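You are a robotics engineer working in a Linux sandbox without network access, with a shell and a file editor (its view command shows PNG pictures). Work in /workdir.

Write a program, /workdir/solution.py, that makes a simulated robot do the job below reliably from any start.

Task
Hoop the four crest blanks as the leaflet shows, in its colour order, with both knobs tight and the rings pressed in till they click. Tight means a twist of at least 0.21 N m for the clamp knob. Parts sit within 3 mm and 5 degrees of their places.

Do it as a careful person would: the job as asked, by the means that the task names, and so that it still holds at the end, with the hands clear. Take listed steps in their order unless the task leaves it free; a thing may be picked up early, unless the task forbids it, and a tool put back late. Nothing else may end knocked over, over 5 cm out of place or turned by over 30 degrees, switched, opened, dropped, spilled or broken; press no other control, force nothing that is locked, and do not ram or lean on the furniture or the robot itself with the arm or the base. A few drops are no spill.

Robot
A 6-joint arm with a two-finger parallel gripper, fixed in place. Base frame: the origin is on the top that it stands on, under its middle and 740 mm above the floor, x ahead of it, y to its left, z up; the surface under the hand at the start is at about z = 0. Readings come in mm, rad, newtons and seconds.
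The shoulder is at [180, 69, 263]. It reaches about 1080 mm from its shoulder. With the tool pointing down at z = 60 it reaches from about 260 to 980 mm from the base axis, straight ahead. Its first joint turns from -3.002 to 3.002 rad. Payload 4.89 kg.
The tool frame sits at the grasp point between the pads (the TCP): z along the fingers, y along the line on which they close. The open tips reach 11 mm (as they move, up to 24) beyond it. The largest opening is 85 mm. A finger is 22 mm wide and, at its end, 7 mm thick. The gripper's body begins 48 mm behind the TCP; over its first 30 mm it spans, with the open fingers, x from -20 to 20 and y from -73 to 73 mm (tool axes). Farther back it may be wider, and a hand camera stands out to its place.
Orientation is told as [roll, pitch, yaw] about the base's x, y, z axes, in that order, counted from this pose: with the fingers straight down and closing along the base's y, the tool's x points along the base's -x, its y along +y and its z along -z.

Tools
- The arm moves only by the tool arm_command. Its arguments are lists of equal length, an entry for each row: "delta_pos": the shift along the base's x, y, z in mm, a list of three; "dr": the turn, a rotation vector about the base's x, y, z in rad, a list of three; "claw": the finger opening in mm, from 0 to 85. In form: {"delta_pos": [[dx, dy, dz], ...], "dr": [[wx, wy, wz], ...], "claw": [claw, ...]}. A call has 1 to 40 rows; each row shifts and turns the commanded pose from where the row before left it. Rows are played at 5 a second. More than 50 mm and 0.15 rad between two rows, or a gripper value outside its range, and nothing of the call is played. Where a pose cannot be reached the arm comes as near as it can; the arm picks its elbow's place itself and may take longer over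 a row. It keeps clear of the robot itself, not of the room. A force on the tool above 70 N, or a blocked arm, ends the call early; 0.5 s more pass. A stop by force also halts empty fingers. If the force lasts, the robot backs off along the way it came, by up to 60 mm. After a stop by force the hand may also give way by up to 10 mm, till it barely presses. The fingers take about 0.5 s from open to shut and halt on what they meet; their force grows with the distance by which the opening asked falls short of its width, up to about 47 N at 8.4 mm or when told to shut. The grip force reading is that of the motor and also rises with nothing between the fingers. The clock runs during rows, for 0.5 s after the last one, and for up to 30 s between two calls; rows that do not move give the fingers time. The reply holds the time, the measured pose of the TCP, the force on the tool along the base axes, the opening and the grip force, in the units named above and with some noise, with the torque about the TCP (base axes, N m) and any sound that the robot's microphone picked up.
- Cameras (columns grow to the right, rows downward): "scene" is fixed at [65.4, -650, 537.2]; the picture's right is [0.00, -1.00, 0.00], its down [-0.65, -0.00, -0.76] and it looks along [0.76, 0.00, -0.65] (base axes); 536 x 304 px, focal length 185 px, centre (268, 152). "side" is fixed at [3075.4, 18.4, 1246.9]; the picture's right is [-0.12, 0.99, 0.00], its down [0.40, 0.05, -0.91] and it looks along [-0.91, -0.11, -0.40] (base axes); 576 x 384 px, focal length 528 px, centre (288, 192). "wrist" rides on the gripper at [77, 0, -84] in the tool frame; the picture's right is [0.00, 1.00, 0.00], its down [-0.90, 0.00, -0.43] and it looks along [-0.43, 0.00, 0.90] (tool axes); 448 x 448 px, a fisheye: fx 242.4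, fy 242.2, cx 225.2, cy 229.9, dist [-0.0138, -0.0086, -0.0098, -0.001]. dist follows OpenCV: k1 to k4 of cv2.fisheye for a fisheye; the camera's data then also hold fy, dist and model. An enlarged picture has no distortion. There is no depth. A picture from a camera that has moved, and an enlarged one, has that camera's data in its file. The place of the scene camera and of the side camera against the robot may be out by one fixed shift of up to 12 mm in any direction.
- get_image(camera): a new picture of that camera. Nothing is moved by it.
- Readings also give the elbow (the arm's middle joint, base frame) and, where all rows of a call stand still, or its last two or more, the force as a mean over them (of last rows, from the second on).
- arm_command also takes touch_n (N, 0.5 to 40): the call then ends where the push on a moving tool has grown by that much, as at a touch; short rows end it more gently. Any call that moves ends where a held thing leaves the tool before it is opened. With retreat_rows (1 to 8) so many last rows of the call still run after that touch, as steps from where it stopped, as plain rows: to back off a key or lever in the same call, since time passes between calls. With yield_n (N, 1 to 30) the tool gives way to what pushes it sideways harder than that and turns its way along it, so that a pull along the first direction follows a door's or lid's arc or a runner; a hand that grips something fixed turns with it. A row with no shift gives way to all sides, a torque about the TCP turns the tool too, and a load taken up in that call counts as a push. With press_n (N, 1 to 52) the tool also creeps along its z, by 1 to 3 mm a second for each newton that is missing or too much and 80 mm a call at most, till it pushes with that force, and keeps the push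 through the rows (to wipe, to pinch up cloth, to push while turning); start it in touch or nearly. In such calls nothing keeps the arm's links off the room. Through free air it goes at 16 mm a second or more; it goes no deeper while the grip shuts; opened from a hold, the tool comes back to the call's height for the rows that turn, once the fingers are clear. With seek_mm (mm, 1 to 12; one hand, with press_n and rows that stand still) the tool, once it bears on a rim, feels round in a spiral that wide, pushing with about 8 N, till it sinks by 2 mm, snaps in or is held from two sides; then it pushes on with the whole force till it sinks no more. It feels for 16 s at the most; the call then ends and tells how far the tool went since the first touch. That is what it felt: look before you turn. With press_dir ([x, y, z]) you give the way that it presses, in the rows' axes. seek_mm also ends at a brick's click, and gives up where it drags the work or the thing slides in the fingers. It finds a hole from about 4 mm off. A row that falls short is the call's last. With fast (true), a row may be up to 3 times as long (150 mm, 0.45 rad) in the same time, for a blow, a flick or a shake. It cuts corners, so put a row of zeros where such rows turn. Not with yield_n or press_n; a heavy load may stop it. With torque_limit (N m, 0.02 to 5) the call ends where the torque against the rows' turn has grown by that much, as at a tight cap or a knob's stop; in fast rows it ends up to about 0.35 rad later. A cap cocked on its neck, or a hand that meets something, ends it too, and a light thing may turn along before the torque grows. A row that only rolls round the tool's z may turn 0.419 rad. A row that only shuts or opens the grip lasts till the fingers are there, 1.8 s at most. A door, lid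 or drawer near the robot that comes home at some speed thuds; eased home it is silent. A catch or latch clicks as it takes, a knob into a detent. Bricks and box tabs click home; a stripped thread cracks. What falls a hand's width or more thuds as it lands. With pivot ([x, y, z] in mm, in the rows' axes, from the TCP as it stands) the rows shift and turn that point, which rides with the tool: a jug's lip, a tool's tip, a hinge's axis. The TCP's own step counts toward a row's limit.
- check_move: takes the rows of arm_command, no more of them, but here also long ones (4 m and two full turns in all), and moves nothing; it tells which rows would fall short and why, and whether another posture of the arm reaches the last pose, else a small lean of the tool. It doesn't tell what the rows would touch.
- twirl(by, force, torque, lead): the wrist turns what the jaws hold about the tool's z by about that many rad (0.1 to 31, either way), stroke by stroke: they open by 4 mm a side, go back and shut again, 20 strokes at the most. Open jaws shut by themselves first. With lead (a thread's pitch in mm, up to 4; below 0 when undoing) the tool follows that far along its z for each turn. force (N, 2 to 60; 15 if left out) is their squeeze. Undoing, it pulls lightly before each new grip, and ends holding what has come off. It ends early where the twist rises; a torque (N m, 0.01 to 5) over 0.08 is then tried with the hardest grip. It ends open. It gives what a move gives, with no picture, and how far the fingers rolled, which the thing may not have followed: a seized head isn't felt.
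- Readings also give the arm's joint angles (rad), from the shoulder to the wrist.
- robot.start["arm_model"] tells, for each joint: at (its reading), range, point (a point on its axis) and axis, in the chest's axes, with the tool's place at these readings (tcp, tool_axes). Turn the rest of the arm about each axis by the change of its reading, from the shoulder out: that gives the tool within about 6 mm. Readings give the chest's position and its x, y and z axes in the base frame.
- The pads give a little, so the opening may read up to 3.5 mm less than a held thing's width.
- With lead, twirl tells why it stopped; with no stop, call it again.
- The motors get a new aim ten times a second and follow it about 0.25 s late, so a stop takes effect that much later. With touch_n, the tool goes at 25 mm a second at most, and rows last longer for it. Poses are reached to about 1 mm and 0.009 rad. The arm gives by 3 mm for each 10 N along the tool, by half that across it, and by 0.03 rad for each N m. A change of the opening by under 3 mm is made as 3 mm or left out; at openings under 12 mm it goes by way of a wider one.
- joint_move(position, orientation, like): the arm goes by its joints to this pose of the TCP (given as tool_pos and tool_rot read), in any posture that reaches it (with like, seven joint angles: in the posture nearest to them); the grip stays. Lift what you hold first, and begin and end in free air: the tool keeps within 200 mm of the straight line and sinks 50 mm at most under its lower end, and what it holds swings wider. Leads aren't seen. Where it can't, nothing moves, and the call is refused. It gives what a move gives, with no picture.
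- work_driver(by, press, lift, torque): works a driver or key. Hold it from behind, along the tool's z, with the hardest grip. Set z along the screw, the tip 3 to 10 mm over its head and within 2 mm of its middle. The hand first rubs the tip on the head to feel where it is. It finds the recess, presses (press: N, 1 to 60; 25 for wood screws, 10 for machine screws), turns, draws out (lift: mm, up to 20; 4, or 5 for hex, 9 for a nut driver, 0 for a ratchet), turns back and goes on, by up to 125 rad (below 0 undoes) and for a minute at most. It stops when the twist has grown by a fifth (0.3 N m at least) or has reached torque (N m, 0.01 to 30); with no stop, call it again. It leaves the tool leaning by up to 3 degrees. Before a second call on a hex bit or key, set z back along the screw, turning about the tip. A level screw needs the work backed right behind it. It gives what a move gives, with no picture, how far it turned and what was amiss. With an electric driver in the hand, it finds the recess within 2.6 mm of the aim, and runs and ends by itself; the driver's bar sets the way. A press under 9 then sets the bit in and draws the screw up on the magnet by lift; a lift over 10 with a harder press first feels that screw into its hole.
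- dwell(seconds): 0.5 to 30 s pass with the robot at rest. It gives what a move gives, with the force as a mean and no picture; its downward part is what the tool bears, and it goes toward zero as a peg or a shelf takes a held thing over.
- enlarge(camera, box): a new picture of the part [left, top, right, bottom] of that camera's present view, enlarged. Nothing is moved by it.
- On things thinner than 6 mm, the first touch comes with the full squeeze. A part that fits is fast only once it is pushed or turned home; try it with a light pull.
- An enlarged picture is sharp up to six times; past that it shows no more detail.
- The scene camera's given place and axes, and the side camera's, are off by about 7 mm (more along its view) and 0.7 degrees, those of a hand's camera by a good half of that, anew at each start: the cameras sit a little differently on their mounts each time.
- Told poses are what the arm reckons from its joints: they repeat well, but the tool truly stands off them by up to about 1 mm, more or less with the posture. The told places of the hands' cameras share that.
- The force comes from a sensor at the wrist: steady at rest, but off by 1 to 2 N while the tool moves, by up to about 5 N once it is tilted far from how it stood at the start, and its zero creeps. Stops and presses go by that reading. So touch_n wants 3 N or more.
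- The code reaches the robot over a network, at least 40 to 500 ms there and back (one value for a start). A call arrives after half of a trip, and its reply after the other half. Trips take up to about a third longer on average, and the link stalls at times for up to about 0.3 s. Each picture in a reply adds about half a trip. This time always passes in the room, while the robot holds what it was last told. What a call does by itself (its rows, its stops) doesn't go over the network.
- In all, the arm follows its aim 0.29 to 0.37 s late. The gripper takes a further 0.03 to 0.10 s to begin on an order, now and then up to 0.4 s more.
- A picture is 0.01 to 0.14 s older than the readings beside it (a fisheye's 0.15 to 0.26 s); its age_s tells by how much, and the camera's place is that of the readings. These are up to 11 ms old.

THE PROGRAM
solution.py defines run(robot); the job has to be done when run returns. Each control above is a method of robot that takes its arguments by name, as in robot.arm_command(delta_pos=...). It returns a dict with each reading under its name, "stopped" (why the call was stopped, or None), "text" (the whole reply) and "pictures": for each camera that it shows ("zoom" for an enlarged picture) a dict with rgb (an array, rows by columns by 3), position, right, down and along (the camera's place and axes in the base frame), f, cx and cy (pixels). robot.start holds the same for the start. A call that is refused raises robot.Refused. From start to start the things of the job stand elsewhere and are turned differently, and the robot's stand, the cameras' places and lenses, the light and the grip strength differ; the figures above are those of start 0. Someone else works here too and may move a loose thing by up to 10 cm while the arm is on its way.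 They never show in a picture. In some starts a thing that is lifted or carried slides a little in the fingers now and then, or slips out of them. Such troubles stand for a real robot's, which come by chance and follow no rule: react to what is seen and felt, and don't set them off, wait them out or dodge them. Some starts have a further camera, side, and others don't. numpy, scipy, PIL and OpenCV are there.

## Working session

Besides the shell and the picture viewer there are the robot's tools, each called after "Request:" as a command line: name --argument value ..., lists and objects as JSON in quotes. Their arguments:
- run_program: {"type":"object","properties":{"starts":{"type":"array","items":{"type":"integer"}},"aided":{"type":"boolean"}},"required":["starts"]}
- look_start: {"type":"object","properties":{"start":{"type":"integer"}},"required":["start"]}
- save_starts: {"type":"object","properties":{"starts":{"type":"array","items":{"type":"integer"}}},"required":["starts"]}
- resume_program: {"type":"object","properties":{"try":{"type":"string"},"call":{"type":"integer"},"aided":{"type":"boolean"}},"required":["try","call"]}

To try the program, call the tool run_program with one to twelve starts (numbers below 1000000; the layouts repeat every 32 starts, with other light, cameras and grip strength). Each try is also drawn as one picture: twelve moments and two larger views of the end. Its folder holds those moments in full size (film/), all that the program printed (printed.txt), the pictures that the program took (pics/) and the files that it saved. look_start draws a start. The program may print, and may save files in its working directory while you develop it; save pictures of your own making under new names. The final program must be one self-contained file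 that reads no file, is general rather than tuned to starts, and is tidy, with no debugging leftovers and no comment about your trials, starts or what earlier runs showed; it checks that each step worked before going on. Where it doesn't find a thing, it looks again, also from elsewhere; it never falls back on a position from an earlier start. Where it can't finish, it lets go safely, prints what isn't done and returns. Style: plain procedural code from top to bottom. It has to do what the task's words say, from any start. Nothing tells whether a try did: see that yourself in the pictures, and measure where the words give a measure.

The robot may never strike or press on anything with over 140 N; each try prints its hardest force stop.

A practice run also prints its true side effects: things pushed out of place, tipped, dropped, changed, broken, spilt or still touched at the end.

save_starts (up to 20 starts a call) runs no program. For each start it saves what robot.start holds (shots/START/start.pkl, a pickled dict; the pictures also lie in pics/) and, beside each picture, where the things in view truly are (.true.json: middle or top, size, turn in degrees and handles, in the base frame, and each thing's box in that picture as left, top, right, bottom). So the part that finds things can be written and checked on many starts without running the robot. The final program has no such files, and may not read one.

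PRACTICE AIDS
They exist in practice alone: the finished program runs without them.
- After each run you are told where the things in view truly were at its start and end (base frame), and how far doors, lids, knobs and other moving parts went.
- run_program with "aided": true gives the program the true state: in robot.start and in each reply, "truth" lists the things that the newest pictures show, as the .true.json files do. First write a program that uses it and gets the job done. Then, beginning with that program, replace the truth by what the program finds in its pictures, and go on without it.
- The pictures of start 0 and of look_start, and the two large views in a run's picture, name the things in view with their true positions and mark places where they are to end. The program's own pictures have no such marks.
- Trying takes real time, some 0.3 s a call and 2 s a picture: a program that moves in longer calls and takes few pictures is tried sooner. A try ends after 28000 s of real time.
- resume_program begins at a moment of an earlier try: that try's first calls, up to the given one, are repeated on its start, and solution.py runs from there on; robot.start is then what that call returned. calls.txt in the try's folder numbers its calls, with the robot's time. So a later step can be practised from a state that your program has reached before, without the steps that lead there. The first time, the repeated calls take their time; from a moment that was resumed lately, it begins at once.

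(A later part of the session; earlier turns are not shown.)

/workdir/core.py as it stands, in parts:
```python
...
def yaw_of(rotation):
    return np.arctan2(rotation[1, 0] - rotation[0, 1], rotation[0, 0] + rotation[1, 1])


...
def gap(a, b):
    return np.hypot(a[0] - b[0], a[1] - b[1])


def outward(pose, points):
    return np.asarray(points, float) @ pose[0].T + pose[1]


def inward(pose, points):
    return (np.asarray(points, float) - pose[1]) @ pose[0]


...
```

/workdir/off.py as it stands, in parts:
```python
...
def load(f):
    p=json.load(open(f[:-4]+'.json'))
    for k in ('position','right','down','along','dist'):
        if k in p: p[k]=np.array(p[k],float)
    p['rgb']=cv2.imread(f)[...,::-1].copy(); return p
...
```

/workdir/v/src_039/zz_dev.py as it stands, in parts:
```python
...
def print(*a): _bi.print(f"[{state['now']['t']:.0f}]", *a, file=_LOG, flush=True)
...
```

```bash
cd /workdir && cut -c1-230 runs/040_start21/log.txt | grep -v "settled\|tilted\|lowered" | sed -n '20,200p'; ls runs/040_start18/pics | sed -n 1,40p | tr '\n' ' '
```

```text
[163]   height 45.540524096682
[311]   height 39.440524096682
[313] STEP knob 2 88
[319]   measure knob score 0.74 share 0.85 contrast 0.70 [384.26 -63.03  22.45] [ 0.    0.01 -0.  ]
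[319]   take knob [384.27 -63.29  22.  ] bedded False swing -0.9 lean [0. 0. 0.]
[326]   grip: touched False top up the fingers [-0.05  0.56 11.78]
[339]   measure knob score 0.73 share 0.89 contrast 0.78 [ 331.84 -137.89   66.73] [-0.01 -0.01 -0.  ]
[339]   in hand: moved [-0.68 -0.81 -0.47] axis [-0.01 -0.   -0.  ] TRUTH clamp knob [-0.55 -1.   -0.2 ] tilt 0
[351]   pull 0.0 [1.0, -0.1, -0.5] stopped in row 6: the force on the tool changed by as much as was asked; the commanded pose now lies on the row's line, as far along as the tool got
[366]   height 44.800000000000004
[518]   height 38.9
[520] STEP finding the sockets 124
[524]   socket [ 0.32  0.24 12.  ] share 0.86
[527]   socket [ 0.13 -0.16 12.  ] share 0.84
[530]   socket [ 0.07 -0.36 12.  ] share 0.89
[534]   socket [ 0.13 -0.85 12.  ] share 0.90
[534] STEP backing 1 134
[540]   measure backing score 0.86 share 0.80 contrast 0.80 [786.55 -47.91  22.22] [-0.01 -0.03 -0.  ]
[540]   take backing [787.24 -48.1   21.  ] bedded False swing 0.0 lean [0. 0. 0.]
[546]   grip: touched False top up the fingers [-0.43  1.02  3.09]
[552]   measure backing score 0.61 share 0.74 contrast 0.65 [ 601.69 -127.15   49.34] [-0.05 -0.04 -0.  ]
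[552]   in hand: moved [-0.07 -1.34 -0.07] axis [-0.05  0.04 -0.  ] TRUTH backing disc [ 0.24 -1.19  0.59] tilt 2
[573]   height 19.188478020287175
[575] STEP backing 2 155
[578]   measure backing score 0.86 share 0.80 contrast 0.81 [ 806.53 -120.28   22.07] [-0.01 -0.03  0.  ]
[578]   take backing [ 807.12 -120.5    21.  ] bedded False swing 0.0 lean [0. 0. 0.]
[584]   grip: touched False top up the fingers [ 0.4  -0.12  2.48]
[592]   measure backing score 0.66 share 0.77 contrast 0.70 [ 534.03 -125.33   49.57] [-0.01 -0.01  0.  ]
[592]   in hand: moved [ 0.12 -0.08  0.37] axis [-0.01 -0.   -0.  ] TRUTH backing disc [0.09 0.26 0.8 ] tilt 0
[610]   height 18.98847802028717
[612] STEP backing 3 174
[618]   measure backing score 0.86 share 0.79 contrast 0.80 [ 826.04 -192.5    22.13] [-0.01 -0.03 -0.  ]
[618]   take backing [ 826.65 -192.78   21.  ] bedded False swing 0.0 lean [0. 0. 0.]
[623]   grip: touched False top up the fingers [ 0.21 -0.11  2.98]
[633]   measure backing score 0.61 share 0.68 contrast 0.65 [ 465.93 -124.85   50.11] [-0.01 -0.02 -0.  ]
[633]   in hand: moved [-0.4  -0.33  0.41] axis [-0.03 -0.   -0.  ] TRUTH backing disc [-0.33 -0.49  0.3 ] tilt 0
[651]   height 18.588478020287173
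[654] STEP backing 4 196
[660]   measure backing score 0.86 share 0.79 contrast 0.80 [ 845.76 -264.82   22.02] [-0.01 -0.03 -0.  ]
[660]   take backing [ 846.29 -265.1    21.  ] bedded False swing 0.0 lean [0. 0. 0.]
[666]   grip: touched False top up the fingers [ 0.01 -0.41  2.69]
[677]   measure backing score 0.61 share 0.73 contrast 0.65 [ 398.21 -123.83   49.79] [-0.01 -0.01 -0.  ]
[677]   in hand: moved [-0.19 -0.06 -0.01] axis [-0.02 -0.   -0.  ] TRUTH backing disc [-0.39 -0.22  0.2 ] tilt 0
[686]   measure backing score 0.62 share 0.74 contrast 0.66 [ 398.24 -124.14   49.96] [-0.01 -0.02  0.  ]
[686]   in hand: moved [0.29 0.45 0.27] axis [-0.02 -0.   -0.  ] TRUTH backing disc [0.06 0.58 0.3 ] tilt 0
[705]   height 19.088478020287173
[707] STEP blank 1 224
[717]   measure blank score 0.44 share 0.47 contrast 0.47 [ 171.7  -209.05   19.56] [-0.02  0.04 -0.  ]
[717]   take blank [ 171.22 -208.37   22.  ] bedded False swing 0.75 lean [-0.    0.25  0.  ]
[723]   grip: touched False top up the fingers [ 0.05 -0.01  4.21]
[726] TROUBLE fill_socket ('blank', 0) the place is out of reach
[764] stock knob [600. -23.  34.]0.08
[764] stock backing [593. -24.  12.]0.44
[764] stock blank [ 173. -284.   22.]0.73 [ 171. -209.   22.]0.71 [ 171. -133.   22.]0.62 [ 846. -271.   13.]0.41 [ 796. -120.   22.]0.40 [ 833. -189.   13.]0.36 [793. -50.  13.]0.34
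[764] stock ring [478. -38.  15.]0.86 [ 662. -329.   15.]0.84 [274.  -7.  15.]0.84 [593. -20.  15.]0.76 [ 533. -128.   15.]0.39 [ 464. -121.   15.]0.38 [ 600. -125.   27.]0.34
[764] stock frame [ 499.15 -124.18   12.  ]
[779]   measure blank score 0.15 share 0.15 contrast 0.17 [ 123.2  -224.85   17.17] [ 0.11 -0.01 -0.  ]
[779]   measure blank score 0.16 share 0.14 contrast 0.15 [ 222.43 -187.32   26.91] [-0.05  0.19  0.  ]
[779]   measure blank score 0.15 share 0.08 contrast 0.16 [  93.6  -172.61   13.76] [-0.04 -0.18 -0.  ]
[779]   measure blank score 0.17 share 0.19 contrast 0.16 [ 129.51 -239.88   35.87] [-0.03 -0.05  0.  ]
[779]   measure blank score 0.20 share 0.14 contrast 0.22 [  24.6  -215.83   35.86] [-0.29  0.05  0.  ]
[779]   measure blank score 0.19 share 0.13 contrast 0.21 [ -68.03 -228.88   39.14] [ 0.01  0.02 -0.  ]
[779]   measure blank score 0.18 share 0.20 contrast 0.15 [ 125.27 -262.54   23.22] [0.05 0.03 0.  ]
[779]   measure blank score 0.18 share 0.17 contrast 0.14 [ 290.71 -227.72   38.99] [-0.18  0.22  0.  ]
[779]   measure blank score 0.19 share 0.17 contrast 0.14 [ 294.72 -217.85   37.84] [-0.1   0.08  0.  ]
[779]   measure blank score 0.54 share 0.44 contrast 0.42 [ 170.92 -208.1    19.47] [ 0.    0.05 -0.  ]
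[779]   found near blank [ 170.92 -208.1    19.47] 0.05
[779]   measure blank score 0.50 share 0.41 contrast 0.35 [ 173.67 -282.94   25.3 ] [-0.07  0.03 -0.  ]
[779]   found near blank [ 173.67 -282.94   25.3 ] 0.08
[779]   measure blank score 0.59 share 0.40 contrast 0.47 [ 168.71 -133.2    19.4 ] [ 0.03 -0.01 -0.  ]
[779]   found near blank [ 168.71 -133.2    19.4 ] 0.03
[798]   measure blank score 0.24 share 0.38 contrast 0.34 [ 176.53 -209.91   12.36] [-0.07  0.15  0.  ]
[798] TROUBLE fill_socket ('blank', 0) no blank where one was seen
[824] stock knob
[824] stock backing [593. -23.  12.]0.45
[824] stock blank [ 172. -284.   22.]0.63 [ 173. -134.   22.]0.60 [ 171. -208.   22.]0.57 [ 848. -271.   13.]0.40 [ 811. -115.   13.]0.37
[824] stock ring [478. -38.  15.]0.86 [ 662. -328.   15.]0.85 [274.  -7.  15.]0.83 [593. -19.  15.]0.80 [ 395. -126.   15.]0.38 [ 463. -126.   15.]0.38 [ 533. -126.   15.]0.38 [ 599. -124.   15.]0.37
[824] stock frame [ 499.09 -124.52   12.  ]
[839]   measure blank score 0.15 share 0.09 contrast 0.16 [  99.22 -177.97   32.79] [-0.04 -0.08  0.  ]
[839]   measure blank score 0.17 share 0.20 contrast 0.17 [ 224.35 -214.63   97.36] [-0.38  0.37  0.  ]
[839]   measure blank score 0.28 share 0.13 contrast 0.23 [ -63.92 -217.4    -0.98] [-0.31  0.27  0.  ]
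[839]   measure blank score 0.16 share 0.20 contrast 0.17 [ 127.79 -239.75   33.35] [-0.07 -0.01  0.  ]
[839]   measure blank score 0.18 share 0.23 contrast 0.13 [ 303.12 -212.19   18.24] [-0.11 -0.15 -0.  ]
[839]   measure blank score 0.20 share 0.14 contrast 0.22 [  19.46 -215.36   32.28] [-0.09  0.06  0.  ]
[839]   measure blank score 0.17 share 0.18 contrast 0.13 [ 296.35 -226.72   23.51] [0.03 0.16 0.  ]
[839]   measure blank score 0.19 share 0.15 contrast 0.21 [ -78.87 -227.21   32.93] [ 0.02 -0.02 -0.  ]
[839]   measure blank score 0.17 share 0.18 contrast 0.15 [ 124.82 -262.74   24.24] [0.17 0.08 0.  ]
[839]   measure blank score 0.54 share 0.47 contrast 0.42 [ 170.97 -208.63   22.75] [-0.04  0.    0.  ]
[839]   found near blank [ 170.97 -208.63   22.75] 0.04
[839]   measure blank score 0.50 share 0.39 contrast 0.34 [ 172.35 -282.86   17.96] [0.08 0.13 0.  ]
[839]   measure blank score 0.59 share 0.43 contrast 0.48 [ 168.69 -133.29   19.92] [ 0.03 -0.   -0.  ]
[839]   found near blank [ 168.69 -133.29   19.92] 0.03
[858]   measure blank score 0.25 share 0.40 contrast 0.34 [ 174.79 -209.26   16.41] [-0.04  0.14 -0.  ]
[858] TROUBLE fill_socket ('blank', 0) no blank where one was seen
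[886] stock knob
[886] stock backing [590. -18.   2.]0.43 [ 369. -192.    2.]0.33
[886] stock blank [ 173. -283.   22.]0.71 [ 171. -208.   22.]0.70 [ 171. -134.   22.]0.67 [ 841. -274.   22.]0.42 [ 799. -121.   22.]0.40 [ 833. -189.   13.]0.35
[886] stock ring [ 662. -329.   15.]0.85 [274.  -8.  15.]0.84 [478. -38.  15.]0.80 [593. -20.  15.]0.74 [ 531. -126.   15.]0.37 [ 604. -126.   15.]0.37 [ 466. -120.   15.]0.37
[886] stock frame [ 499.17 -123.84   12.  ]
[900]   measure blank score 0.14 share 0.11 contrast 0.17 [ 114.16 -193.74   67.25] [ 0.3  -0.02 -0.  ]
[900]   measure blank score 0.15 share 0.09 contrast 0.17 [  96.31 -175.35   22.63] [0.1  0.09 0.  ]
[900]   measure blank score 0.16 share 0.21 contrast 0.16 [ 128.5  -239.47   38.36] [-0.24  0.06  0.  ]
[900]   measure blank score 0.15 share 0.19 contrast 0.18 [ 125.37 -224.6    20.49] [-0.    0.03 -0.  ]
[900]   measure blank score 0.20 share 0.17 contrast 0.23 [  19.65 -215.13   30.1 ] [-0.16  0.26  0.  ]
[900]   measure blank score 0.19 share 0.17 contrast 0.20 [ -63.04 -229.71   45.18] [-0.01 -0.08  0.  ]
[900]   measure blank score 0.18 share 0.33 contrast 0.19 [ 261.21 -230.7   138.6 ] [-0.89 -0.48  0.  ]
[900]   measure blank score 0.17 share 0.21 contrast 0.16 [ 132.82 -259.14   46.72] [ 0.14 -0.12  0.  ]
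[900]   measure blank score 0.17 share 0.17 contrast 0.14 [ 293.78 -226.3    31.08] [-0.13  0.05 -0.  ]
[900]   measure blank score 0.50 share 0.40 contrast 0.34 [ 173.79 -282.36   28.9 ] [-0.1  -0.08 -0.  ]
[900]   found near blank [ 173.79 -282.36   28.9 ] 0.13
[900]   measure blank score 0.53 share 0.46 contrast 0.41 [ 170.63 -208.33   21.4 ] [-0.05 -0.04 -0.  ]
[900]   found near blank [ 170.63 -208.33   21.4 ] 0.06
[900]   measure blank score 0.58 share 0.40 contrast 0.48 [ 168.82 -134.51   21.79] [ 0.02 -0.02 -0.  ]
[900]   found near blank [ 168.82 -134.51   21.79] 0.02
[919]   measure blank score 0.25 share 0.38 contrast 0.33 [ 173.82 -208.77   16.79] [-0.06  0.1  -0.  ]
[919] TROUBLE fill_socket ('blank', 0) no blank where one was seen
[945] stock knob
[945] stock backing [590. -21.  12.]0.43
[945] stock blank [ 173. -284.   22.]0.67 [ 171. -208.   22.]0.65 [ 173. -134.   22.]0.65 [ 848. -272.   13.]0.41 [ 811. -116.   13.]0.35
[945] stock ring [478. -38.  15.]0.87 [ 662. -328.   15.]0.87 [274.  -7.  15.]0.82 [593. -20.  15.]0.76 [ 531. -126.   15.]0.38 [ 465. -120.   15.]0.37 [ 399. -123.   15.]0.37 [ 601. -125.   27.]0.34
[945] stock frame [ 499.06 -123.84   12.  ]
[959]   measure blank score 0.29 share 0.09 contrast 0.23 [ -67.05 -217.88   -4.95] [-0.23  0.23  0.  ]
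[959]   measure blank score 0.16 share 0.08 contrast 0.16 [ 100.7  -176.42   28.95] [-0.19 -0.1   0.  ]
[959]   measure blank score 0.16 share 0.23 contrast 0.17 [ 127.95 -240.26   34.89] [-0.08  0.03 -0.  ]
[959]   measure blank score 0.17 share 0.20 contrast 0.13 [ 294.69 -226.13   32.39] [-0.31  0.22 -0.  ]
[959]   measure blank score 0.16 share 0.16 contrast 0.17 [ 121.57 -223.82   10.78] [ 0.28 -0.13  0.  ]
[959]   measure blank score 0.21 share 0.16 contrast 0.22 [  23.5  -215.82   33.57] [-0.21  0.24  0.  ]
[959]   measure blank score 0.18 share 0.38 contrast 0.22 [ 251.63 -234.15  165.97] [-0.95 -0.66  0.  ]
[959]   measure blank score 0.19 share 0.12 contrast 0.20 [ -76.03 -227.47   34.2 ] [-0.06  0.03  0.  ]
[959]   measure blank score 0.18 share 0.19 contrast 0.16 [ 131.71 -259.51   46.45] [0.27 0.05 0.  ]
[959]   measure blank score 0.50 share 0.32 contrast 0.34 [ 170.91 -283.9    20.57] [-0.07 -0.18  0.  ]
[959]   measure blank score 0.54 share 0.36 contrast 0.41 [ 170.76 -207.94   18.76] [ 0.01  0.   -0.  ]
[959]   measure blank score 0.58 share 0.40 contrast 0.47 [ 168.71 -133.52   19.98] [ 0.03 -0.01 -0.  ]
[959]   found near blank [ 168.71 -133.52   19.98] 0.03
[978]   measure blank score 0.25 share 0.39 contrast 0.34 [ 175.5  -209.4    14.75] [-0.05  0.17 -0.  ]
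[978] TROUBLE fill_socket ('blank', 0) no blank where one was seen
[1004] stock knob
[1004] stock backing [593. -18.   2.]0.45
[1004] stock blank [ 173. -284.   22.]0.73 [ 171. -209.   22.]0.71 [ 171. -133.   22.]0.61 [ 848. -272.   13.]0.42 [ 810. -115.   13.]0.40 [795. -54.  13.]0.35 [ 833. -189.   13.]0.34
[1004] stock ring [478. -38.  15.]0.86 [ 662. -329.   15.]0.84 [274.  -7.  15.]0.83 [593. -20.  15.]0.76 [ 533. -128.   15.]0.39 [ 463. -125.   15.]0.38 [ 394. -122.   15.]0.37 [ 600. -125.   27.]0.33 [ 331. -138.   27.]0.15
[1004] stock frame [ 499.14 -124.16   12.  ]
[1018]   measure blank score 0.28 share 0.12 contrast 0.22 [ -63.08 -218.55    0.59] [-0.29  0.3   0.  ]
[1018]   measure blank score 0.18 share 0.17 contrast 0.16 [ 223.39 -196.97   53.08] [-0.31  0.11  0.  ]
[1018]   measure blank score 0.16 share 0.11 contrast 0.17 [ 107.33 -180.44   42.22] [ 0.18 -0.24  0.  ]
[1018]   measure blank score 0.16 share 0.13 contrast 0.17 [ 122.68 -225.03   17.33] [ 0.28 -0.08  0.  ]
[1018]   measure blank score 0.17 share 0.21 contrast 0.17 [ 129.34 -239.94   37.43] [-0.12 -0.05 -0.  ]
[1018]   measure blank score 0.20 share 0.14 contrast 0.22 [  18.64 -215.     29.71] [-0.19  0.17  0.  ]
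[1018]   measure blank score 0.18 share 0.22 contrast 0.14 [ 294.22 -215.53   37.55] [-0.43  0.04  0.  ]
[1018]   measure blank score 0.19 share 0.16 contrast 0.21 [ -77.42 -227.97   35.13] [-0.02 -0.06  0.  ]
[1018]   measure blank score 0.18 share 0.16 contrast 0.15 [ 123.1  -262.34   19.11] [-0.09  0.06 -0.  ]
[1018]   measure blank score 0.54 share 0.38 contrast 0.42 [ 170.59 -208.22   20.3 ] [-0.04  0.03  0.  ]
[1018]   measure blank score 0.50 share 0.44 contrast 0.34 [ 173.5  -282.75   27.07] [-0.1  -0.02 -0.  ]
[1018]   found near blank [ 173.5  -282.75   27.07] 0.1
[1018]   measure blank score 0.59 share 0.36 contrast 0.48 [ 168.25 -132.49   18.57] [ 0.01  0.   -0.  ]
[1038]   measure blank score 0.25 share 0.37 contrast 0.34 [ 174.24 -208.82   16.58] [-0.09  0.12  0.  ]
[1038] TROUBLE fill_socket ('blank', 0) no blank where one was seen
[1063] stock knob
[1063] stock backing [591. -23.  12.]0.44
[1063] stock blank [ 173. -284.   22.]0.63 [ 173. -134.   22.]0.60 [ 170. -209.   22.]0.56 [ 846. -272.   13.]0.40 [ 811. -116.   13.]0.37
[1063] stock ring [478. -38.  15.]0.86 [ 662. -328.   15.]0.85 [274.  -7.  15.]0.84 [593. -20.  15.]0.80 [ 394. -127.   15.]0.39 [ 601. -125.   15.]0.38 [ 533. -126.   15.]0.38 [ 463. -126.   15.]0.38
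[1063] stock frame [ 499.1  -124.49   12.  ]
[1077]   measure blank score 0.15 share 0.50 contrast 0.31 [ 191.27 -239.33  234.95] [ 1.38 -0.54  0.  ]
[1077]   measure blank score 0.28 share 0.11 contrast 0.23 [ -55.59 -219.46    5.67] [-0.27  0.19  0.  ]
[1077]   measure blank score 0.15 share 0.18 contrast 0.18 [ 126.29 -225.66   22.95] [0.14 0.06 0.  ]
[1077]   measure blank score 0.17 share 0.25 contrast 0.18 [ 132.01 -240.38   41.29] [-0.19  0.17  0.  ]
[1077]   measure blank score 0.20 share 0.18 contrast 0.23 [  23.44 -215.83   33.  ] [-0.11  0.3   0.  ]
[1077]   measure blank score 0.17 share 0.18 contrast 0.13 [ 296.53 -227.03   25.01] [-0.1   0.19  0.  ]
[1077]   measure blank score 0.18 share 0.13 contrast 0.13 [ 304.27 -211.56    6.86] [-0.02 -0.   -0.  ]
[1077]   measure blank score 0.19 share 0.13 contrast 0.21 [ -72.32 -228.74   38.52] [ 0.02 -0.07 -0.  ]
[1077]   measure blank score 0.17 share 0.16 contrast 0.15 [ 124.15 -263.53   21.22] [0.15 0.1  0.  ]
[1077]   measure blank score 0.50 share 0.46 contrast 0.34 [ 173.72 -282.73   26.39] [-0.05 -0.02  0.  ]
[1077]   found near blank [ 173.72 -282.73   26.39] 0.06
[1077]   measure blank score 0.54 share 0.46 contrast 0.41 [ 170.71 -208.27   20.63] [-0.03 -0.01  0.  ]
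[1077]   found near blank [ 170.71 -208.27   20.63] 0.03
[1077]   measure blank score 0.58 share 0.37 contrast 0.48 [ 169.05 -134.79   22.25] [ 0.   -0.02  0.  ]
[1096]   measure blank score 0.24 share 0.39 contrast 0.33 [ 174.01 -208.99   16.21] [-0.05  0.1   0.  ]
[1096] TROUBLE fill_socket ('blank', 0) no blank where one was seen
[1122] stock knob
[1122] stock backing [590. -18.   2.]0.44 [480. -33.   2.]0.35
[1122] stock blank [ 173. -284.   22.]0.71 [ 171. -134.   22.]0.67 [ 171. -209.   22.]0.66 [ 841. -274.   22.]0.41 [ 800. -125.   22.]0.38 [ 833. -189.   13.]0.37
[1122] stock ring [ 662. -329.   15.]0.84 [274.  -8.  15.]0.83 [478. -38.  15.]0.79 [593. -20.  15.]0.75 [ 394. -125.   15.]0.37 [ 463. -121.   15.]0.35 [ 603. -126.   27.]0.33 [ 535. -128.   27.]0.32
000_scene.json 000_scene.png 000_side.json 000_side.png 000_wrist.json 000_wrist.png 002_wrist.json 002_wrist.png 005_zoom.json 005_zoom.png 006_zoom.json 006_zoom.png 009_zoom.json 009_zoom.png 010_zoom.json 010_zoom.png 013_zoom.json 013_zoom.png 016_zoom.json 016_zoom.png 018_zoom.json 018_zoom.png 021_zoom.json 021_zoom.png 024_wrist.json 024_wrist.png 026_wrist.json 026_wrist.png 029_wrist.json 029_wrist.png 031_wrist.json 031_wrist.png 034_wrist.json 034_wrist.png 036_zoom.json 036_zoom.png 037_zoom.json 037_zoom.png 039_zoom.json 039_zoom.png 
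```

```bash
cd /workdir && cat show.py; cat mont.py; grep -n "enlarge\|get_image" runs/040_start18/calls.log | sed -n 1,45p; ls shots | tr '\n' ' '
```

```text
import pickle,sys,numpy as np,cv2
d=pickle.load(open(f'runs/{sys.argv[1]}/dump.pkl','rb'))
want=[int(a) for a in sys.argv[2:]]
ims=[]
for v in d['views']:
    if v['call'] in want:
        im=cv2.resize(v['rgb'][...,::-1],(448,448)).copy(); cv2.putText(im,str(v['call']),(5,20),0,.7,(0,0,255),2); ims.append(im)
n=min(4,len(ims))
while len(ims)%n: ims.append(ims[0]*0)
cv2.imwrite('v/a.png',np.vstack([np.hstack(ims[i:i+n]) for i in range(0,len(ims),n)]))
import sys,cv2,numpy as np,glob
def mont(fs,out,cols=4,scale=1.0):
    ims=[cv2.imread(f) if isinstance(f,str) else f for f in fs]
    h=max(i.shape[0] for i in ims);w=max(i.shape[1] for i in ims)
    o=[]
    for f,i in zip(fs,ims):
        c=np.zeros((h,w,3),np.uint8);c[:i.shape[0],:i.shape[1]]=i
        if isinstance(f,str): cv2.putText(c,f.split('/')[-1][:-4],(3,14),0,.5,(0,255,255),1)
        o.append(c)
    while len(o)%cols: o.append(np.zeros((h,w,3),np.uint8))
    g=np.vstack([np.hstack(o[r:r+cols]) for r in range(0,len(o),cols)])
    if scale!=1: g=cv2.resize(g,None,fx=scale,fy=scale,interpolation=cv2.INTER_AREA if scale<1 else cv2.INTER_CUBIC)
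    cv2.imwrite(out,g)
if __name__=='__main__':
    mont(sys.argv[3:],'v/a.png',int(sys.argv[1]),float(sys.argv[2]))
2:2 get_image {'camera': 'wrist'} 
4:4 enlarge {'camera': 'wrist', 'box': [236, 214, 321, 300]} 
5:5 enlarge {'camera': 'wrist', 'box': [111, 0, 206, 95]} 
7:7 enlarge {'camera': 'wrist', 'box': [115, 0, 210, 95]} 
8:8 enlarge {'camera': 'wrist', 'box': [231, 216, 317, 302]} 
10:10 enlarge {'camera': 'wrist', 'box': [148, 168, 300, 321]} 
12:12 enlarge {'camera': 'wrist', 'box': [147, 167, 300, 320]} 
14:14 enlarge {'camera': 'wrist', 'box': [148, 168, 300, 320]} 
16:16 enlarge {'camera': 'wrist', 'box': [146, 167, 299, 320]} 
18:18 get_image {'camera': 'wrist'} 
20:20 get_image {'camera': 'wrist'} 
22:22 get_image {'camera': 'wrist'} 
24:24 get_image {'camera': 'wrist'} 
26:26 get_image {'camera': 'wrist'} 
28:28 enlarge {'camera': 'wrist', 'box': [125, 224, 285, 385]} 
29:29 enlarge {'camera': 'wrist', 'box': [121, 299, 195, 373]} 
30:30 enlarge {'camera': 'wrist', 'box': [172, 305, 246, 379]} 
31:31 enlarge {'camera': 'wrist', 'box': [227, 294, 301, 368]} 
33:33 enlarge {'camera': 'wrist', 'box': [125, 224, 286, 385]} 
34:34 enlarge {'camera': 'wrist', 'box': [141, 293, 215, 367]} 
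35:35 enlarge {'camera': 'wrist', 'box': [196, 295, 270, 369]} 
37:37 enlarge {'camera': 'wrist', 'box': [114, 247, 262, 396]} 
38:38 enlarge {'camera': 'wrist', 'box': [214, 317, 288, 391]} 
40:40 enlarge {'camera': 'wrist', 'box': [127, 217, 264, 354]} 
41:41 enlarge {'camera': 'wrist', 'box': [161, 266, 235, 340]} 
42:42 enlarge {'camera': 'wrist', 'box': [210, 257, 284, 331]} 
44:44 enlarge {'camera': 'wrist', 'box': [113, 243, 293, 422]} 
45:45 enlarge {'camera': 'wrist', 'box': [229, 332, 303, 406]} 
47:47 enlarge {'camera': 'wrist', 'box': [125, 224, 286, 385]} 
49:49 get_image {'camera': 'wrist'} 
51:51 enlarge {'camera': 'wrist', 'box': [236, 215, 322, 301]} 
52:52 enlarge {'camera': 'wrist', 'box': [111, 1, 206, 96]} 
54:54 enlarge {'camera': 'wrist', 'box': [116, 0, 210, 95]} 
55:55 enlarge {'camera': 'wrist', 'box': [231, 216, 317, 302]} 
57:57 enlarge {'camera': 'wrist', 'box': [147, 170, 300, 322]} 
59:59 enlarge {'camera': 'wrist', 'box': [147, 167, 300, 321]} 
61:61 enlarge {'camera': 'wrist', 'box': [147, 169, 300, 322]} 
63:63 enlarge {'camera': 'wrist', 'box': [146, 169, 299, 322]} 
65:65 get_image {'camera': 'wrist'} 
67:67 get_image {'camera': 'wrist'} 
69:69 get_image {'camera': 'wrist'} 
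71:71 get_image {'camera': 'wrist'} 
73:73 get_image {'camera': 'wrist'} 
75:75 enlarge {'camera': 'wrist', 'box': [124, 224, 285, 385]} 
76:76 enlarge {'camera': 'wrist', 'box': [121, 299, 195, 373]} 
0 1 10 11 12 13 14 15 2 3 4 5 6 7 8 9 
```

```bash
cd /workdir && python3 show.py 040_start18 28 29 30 31 33 37 38 40 41 42 44 47 && cp v/a.png v/b.png && python3 - <<'E'
import pickle
d=pickle.load(open('runs/040_start21/dump.pkl','rb'))
print([v['call'] for v in d['views'] if v['call']>222][:24])
E
sed -n 224,262p runs/040_start21/calls.log | cut -c1-260
```

```text
[234, 249, 251, 253, 255, 257, 259, 267, 270, 272, 274, 276, 278, 280, 288, 292, 294, 296, 298, 300, 302, 310, 313, 315]
224 707.0 arm_c  [0.0, 0.0, 31.5] 4.0 > [397.7, -124.7, 74.4] [0.002, 0.0, 0.005] F [0.64, 0.58, -0.25] Tz -0.02 w 3.2 0.0 
225 check_move {} would fall short: row 9, 10 (row 9: the arm would meet the robot's body; short by 20.0 mm and 0.0 ra
226 check_move {} would fall short: row 8, 9 (row 8: the arm would meet the robot's body; short by 16.0 mm and 0.0 rad
227 check_move {} would fall short: row 8, 9 (row 8: the arm would meet the robot's body; short by 12.0 mm and 0.0 rad
228 check_move {} would fall short: row 8, 9 (row 8: the arm would meet the robot's body; short by 7.0 mm and 0.0 rad;
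229 check_move {} would fall short: row 7, 8 (row 7: the arm would meet the robot's body; short by 4.0 mm and 0.0 rad;
230 check_move {} every row is in reach
231 711.4 arm_c  [27.7, -10.2, -0.0] 54.0 > [425.7, -134.7, 74.3] [0.004, 0.002, 0.005] F [1.44, 0.3, -1.03] Tz -0.01 w 53.5 0.1 
232 714.8 arm_c  [-161.5, -196.9, 0.0] 54.0 > [264.0, -332.0, 74.2] [0.0, 0.251, -0.932] F [1.33, -0.26, -0.7] Tz 0.04 w 53.5 0.1 
233 717.3 arm_c  [-90.3, 119.6, 0.0] 54.0 > [174.0, -212.5, 74.4] [0.0, 0.251, -0.93] F [1.02, 0.36, -0.31] Tz 0.01 w 53.5 0.0 
234 enlarge {'camera': 'wrist', 'box': [150, 183, 301, 334]} 
235 720.4 arm_c  [-0.2, 0.8, -17.5] 54.0 > [173.6, -211.3, 57.0] [-0.002, 0.251, -0.93] F [1.61, -0.37, -0.65] Tz 0.02 w 53.5 0.0 
236 723.2 arm_c {'touch_n': 4} [0.0, 0.0, -20.0] 54.0 > [173.5, -211.4, 37.0] [0.0, 0.251, -0.93] F [1.7, 0.1, -0.4] Tz 0.02 w 53.5 0.0 
237 725.1 arm_c  [0.0, 0.0, 0.0] 40.0 > [173.5, -211.5, 37.2] [-0.002, 0.251, -0.93] F [1.84, 0.26, 0.22] Tz 0.04 w 44.0 14.3 
238 726.4 arm_c  [0.0, 0.0, 31.8] 40.0 > [173.6, -211.6, 63.6] [0.0, 0.251, -0.93] F [1.8, 0.2, -1.4] Tz 0.03 w 44.0 15.1 out of reach, approached as far as the arm can: row 1 (row 1: the arm would meet the robot's body; short by 5.
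239 check_move {} would fall short: row 1 (row 1: the arm would meet the robot's body; short by 6.0 mm and 0.0 rad; an
240 check_move {} would fall short: row 1 (row 1: the arm would meet the robot's body; short by 6.0 mm and 0.0 rad; an
241 728.8 arm_c  [-0.1, 0.1, 5.7] 40.0 > [173.6, -211.5, 63.5] [-0.002, 0.251, -0.93] F [1.8, 0.4, -1.4] Tz 0.03 w 44.0 15.2 out of reach, approached as far as the arm can: row 1 (row 1: the arm would meet the robot's body; short by 6.
242 730.2 arm_c  [-0.1, 0.0, 5.8] 40.0 > [173.6, -211.5, 63.5] [-0.002, 0.251, -0.93] F [1.7, 0.1, -1.3] Tz 0.02 w 44.0 14.6 out of reach, approached as far as the arm can: row 1 (row 1: the arm would meet the robot's body; short by 6.
243 731.6 arm_c  [-0.1, 0.0, 5.8] 40.0 > [173.6, -211.5, 63.5] [-0.002, 0.251, -0.93] F [1.9, 0.4, -1.4] Tz 0.04 w 44.0 15.1 out of reach, approached as far as the arm can: row 1 (row 1: the arm would meet the robot's body; short by 6.
244 735.8 arm_c {'touch_n': 4} [0.0, 0.0, -28.3] 40.0 > [173.5, -211.2, 37.0] [0.0, 0.251, -0.93] F [1.8, 0.3, -0.4] Tz 0.03 w 44.0 14.5 stopped in row 15: the force on the tool changed by as much as was asked; the commanded pose now lies on the r
245 737.7 arm_c  [0.0, 0.0, 0.0] 54.0 > [173.5, -211.2, 37.0] [0.0, 0.251, -0.93] F [1.8, 0.23, -0.45] Tz 0.04 w 53.5 0.0 
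246 739.4 arm_c  [0.0, 0.0, 38.0] 54.0 > [173.3, -211.1, 73.9] [0.0, 0.251, -0.93] F [1.74, 0.85, -0.51] Tz 0.03 w 53.5 0.1 
247 741.7 arm_c  [90.1, -121.4, -0.0] 85.0 > [264.0, -332.4, 73.8] [0.0, 0.251, -0.93] F [2.17, -0.14, -0.53] Tz 0.04 w 85.2 0.0 
248 747.2 arm_c  [336.6, 177.5, 155.0] 85.0 > [600.5, -155.1, 229.8] [-0.003, 0.002, 1.571] F [1.56, 0.59, -0.59] Tz -0.01 w 85.2 0.1 
249 get_image {'camera': 'wrist'} 
250 750.6 arm_c  [-201.2, -107.9, 0.0] 85.0 > [399.0, -262.8, 229.9] [-0.005, 0.002, 1.569] F [0.56, 0.31, -1.02] Tz -0.01 w 85.2 0.2 
251 get_image {'camera': 'wrist'} 
252 757.4 arm_c  [-131.8, -112.7, 0.0] 85.0 > [267.6, -375.9, 229.8] [-0.002, 0.0, -1.573] F [1.39, 0.29, -0.71] Tz -0.01 w 85.2 0.1 
253 get_image {'camera': 'wrist'} 
254 761.1 arm_c  [192.2, 219.0, 0.0] 85.0 > [459.2, -156.6, 229.6] [-0.002, 0.002, -1.571] F [1.27, 0.78, -1.19] Tz 0.0 w 85.2 0.2 
255 get_image {'camera': 'wrist'} 
256 764.4 arm_c  [260.8, 11.6, 0.0] 85.0 > [720.0, -144.5, 229.3] [-0.002, 0.002, -1.571] F [1.6, 0.54, -0.45] Tz 0.01 w 85.2 0.0 
257 get_image {'camera': 'wrist'} 
258 778.8 arm_c  [-510.6, -186.0, -80.0] 85.0 > [209.9, -331.0, 149.5] [-0.002, 0.0, -1.571] F [0.85, 0.58, -0.84] Tz 0.01 w 85.2 0.0 
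259 enlarge {'camera': 'wrist', 'box': [57, 0, 310, 253]} 
260 check_move {} would fall short: row 5, 6 (row 5: the arm would meet the robot's body; short by 41.0 mm and 0.0 rad
261 check_move {} would fall short: row 5, 6 (row 5: the arm would meet the robot's body; short by 33.0 mm and 0.0 rad
262 check_move {} would fall short: row 6, 7 (row 6: the arm would meet the robot's body; short by 25.0 mm and 0.0 rad
```

View /workdir/v/b.png

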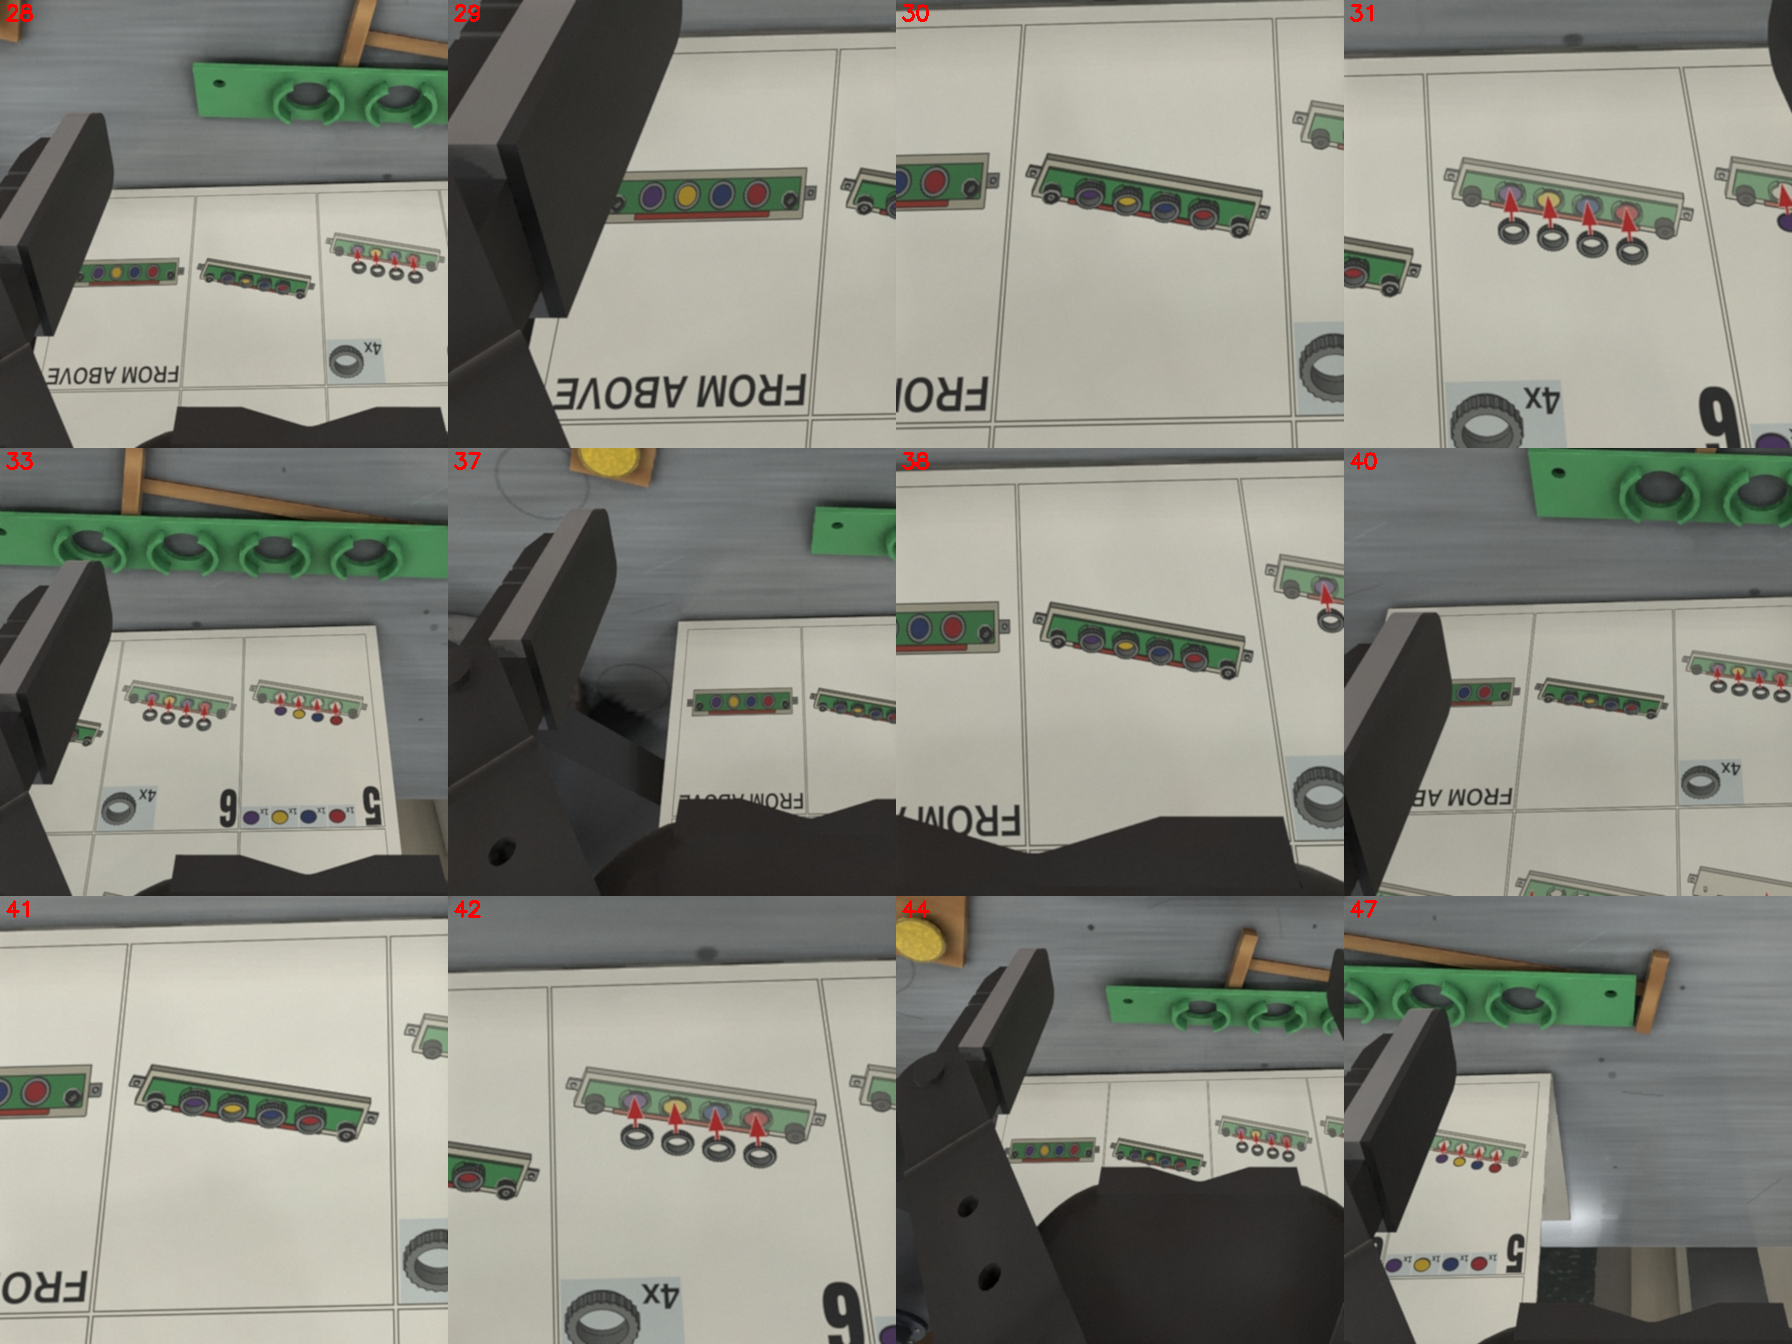

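```bash
cd /workdir && python3 - <<'E'
import pickle,glob,re,numpy as np
np.set_printoptions(suppress=True,precision=0,linewidth=200)
import core
seen={}
for f in sorted(glob.glob('runs/0[2-4]*_start*/dump.pkl')):
    s=int(re.search(r'start(\d+)',f).group(1))
    seen[s%32]=f
for l,f in sorted(seen.items()):
    try:
        d=pickle.load(open(f,'rb'))
    except Exception as e: print(f,e); continue
    st=d['state']
    if st.get('leaflet') is None: continue
    p=st['plate']
    draw=core.outward(st['leaflet'],[153,34,59])
    bl=[t['centre'] for t in (d['truth0'] or []) if t['name'] in('crest blank','backing disc','clamp knob','hoop ring')]
    r=sorted(round(core.gap(b,st['pivot'])) for b in bl)
    print(l,f[5:18],'pivot',st['pivot'],'in plate',core.inward(p,st['pivot'])[:2],'drawing',core.inward(p,draw)[:2],'yaw',round(np.degrees(core.yaw_of(p[0].T@st['leaflet'][0]))),'r',r[:3],r[-2:])
E
python3 show.py 040_start21 234 249 251 253 255 257 259 267
```

```text
0 036_start96/d pivot [60.  0.  0.] in plate [-489.  224.] drawing [ 87. 292.] yaw 1 r [248, 293, 349] [854, 918]
1 036_start97/d pivot [60.  0.  0.] in plate [549. 265.] drawing [ 60. 299.] yaw 0 r [298, 314, 348] [893, 912]
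2 036_start98/d pivot [60.  0.  0.] in plate [-408.  282.] drawing [155. 269.] yaw 2 r [212, 257, 282] [812, 842]
3 036_start99/d pivot [60.  0.  0.] in plate [-490.  276.] drawing [266. 310.] yaw 0 r [237, 292, 315] [881, 883]
4 036_start100/ pivot [60.  0.  0.] in plate [550. 265.] drawing [ 20. 255.] yaw -4 r [284, 334, 393] [951, 988]
5 038_start101/ pivot [60.  0.  0.] in plate [507. 368.] drawing [192. 235.] yaw 6 r [403, 437, 481] [923, 949]
6 036_start102/ pivot [60.  0.  0.] in plate [508. 367.] drawing [ 60. 277.] yaw -2 r [359, 418, 482] [856, 904]
7 038_start103/ pivot [60.  0.  0.] in plate [-440.  275.] drawing [129. 211.] yaw -1 r [261, 304, 357] [845, 884]
8 038_start104/ pivot [60.  0.  0.] in plate [-489.  275.] drawing [255. 229.] yaw -2 r [278, 305, 335] [903, 936]
9 038_start105/ pivot [60.  0.  0.] in plate [491. 326.] drawing [ 35. 277.] yaw -4 r [279, 339, 403] [883, 911]
10 038_start106/ pivot [60.  0.  0.] in plate [-491.  225.] drawing [238. 234.] yaw -5 r [250, 275, 315] [856, 896]
11 038_start107/ pivot [60.  0.  0.] in plate [-440.  276.] drawing [109. 211.] yaw -12 r [245, 307, 375] [859, 867]
12 038_start108/ pivot [60.  0.  0.] in plate [551. 266.] drawing [231. 243.] yaw -9 r [264, 306, 345] [914, 959]
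13 038_start109/ pivot [60.  0.  0.] in plate [501. 315.] drawing [ 39. 203.] yaw -3 r [279, 333, 393] [896, 897]
14 036_start110/ pivot [60.  0.  0.] in plate [-507.  282.] drawing [ 75. 260.] yaw -7 r [244, 312, 381] [873, 981]
15 034_start79/d pivot [60.  0.  0.] in plate [-489.  225.] drawing [ 78. 291.] yaw -1 r [254, 262, 276] [877, 920]
18 040_start18/d pivot [60.  0.  0.] in plate [457. 334.] drawing [224. 299.] yaw -1 r [283, 356, 430] [867, 870]
21 040_start21/d pivot [60.  0.  0.] in plate [ 440. -125.] drawing [111. 290.] yaw -2 r [122, 172, 214] [791, 830]
```

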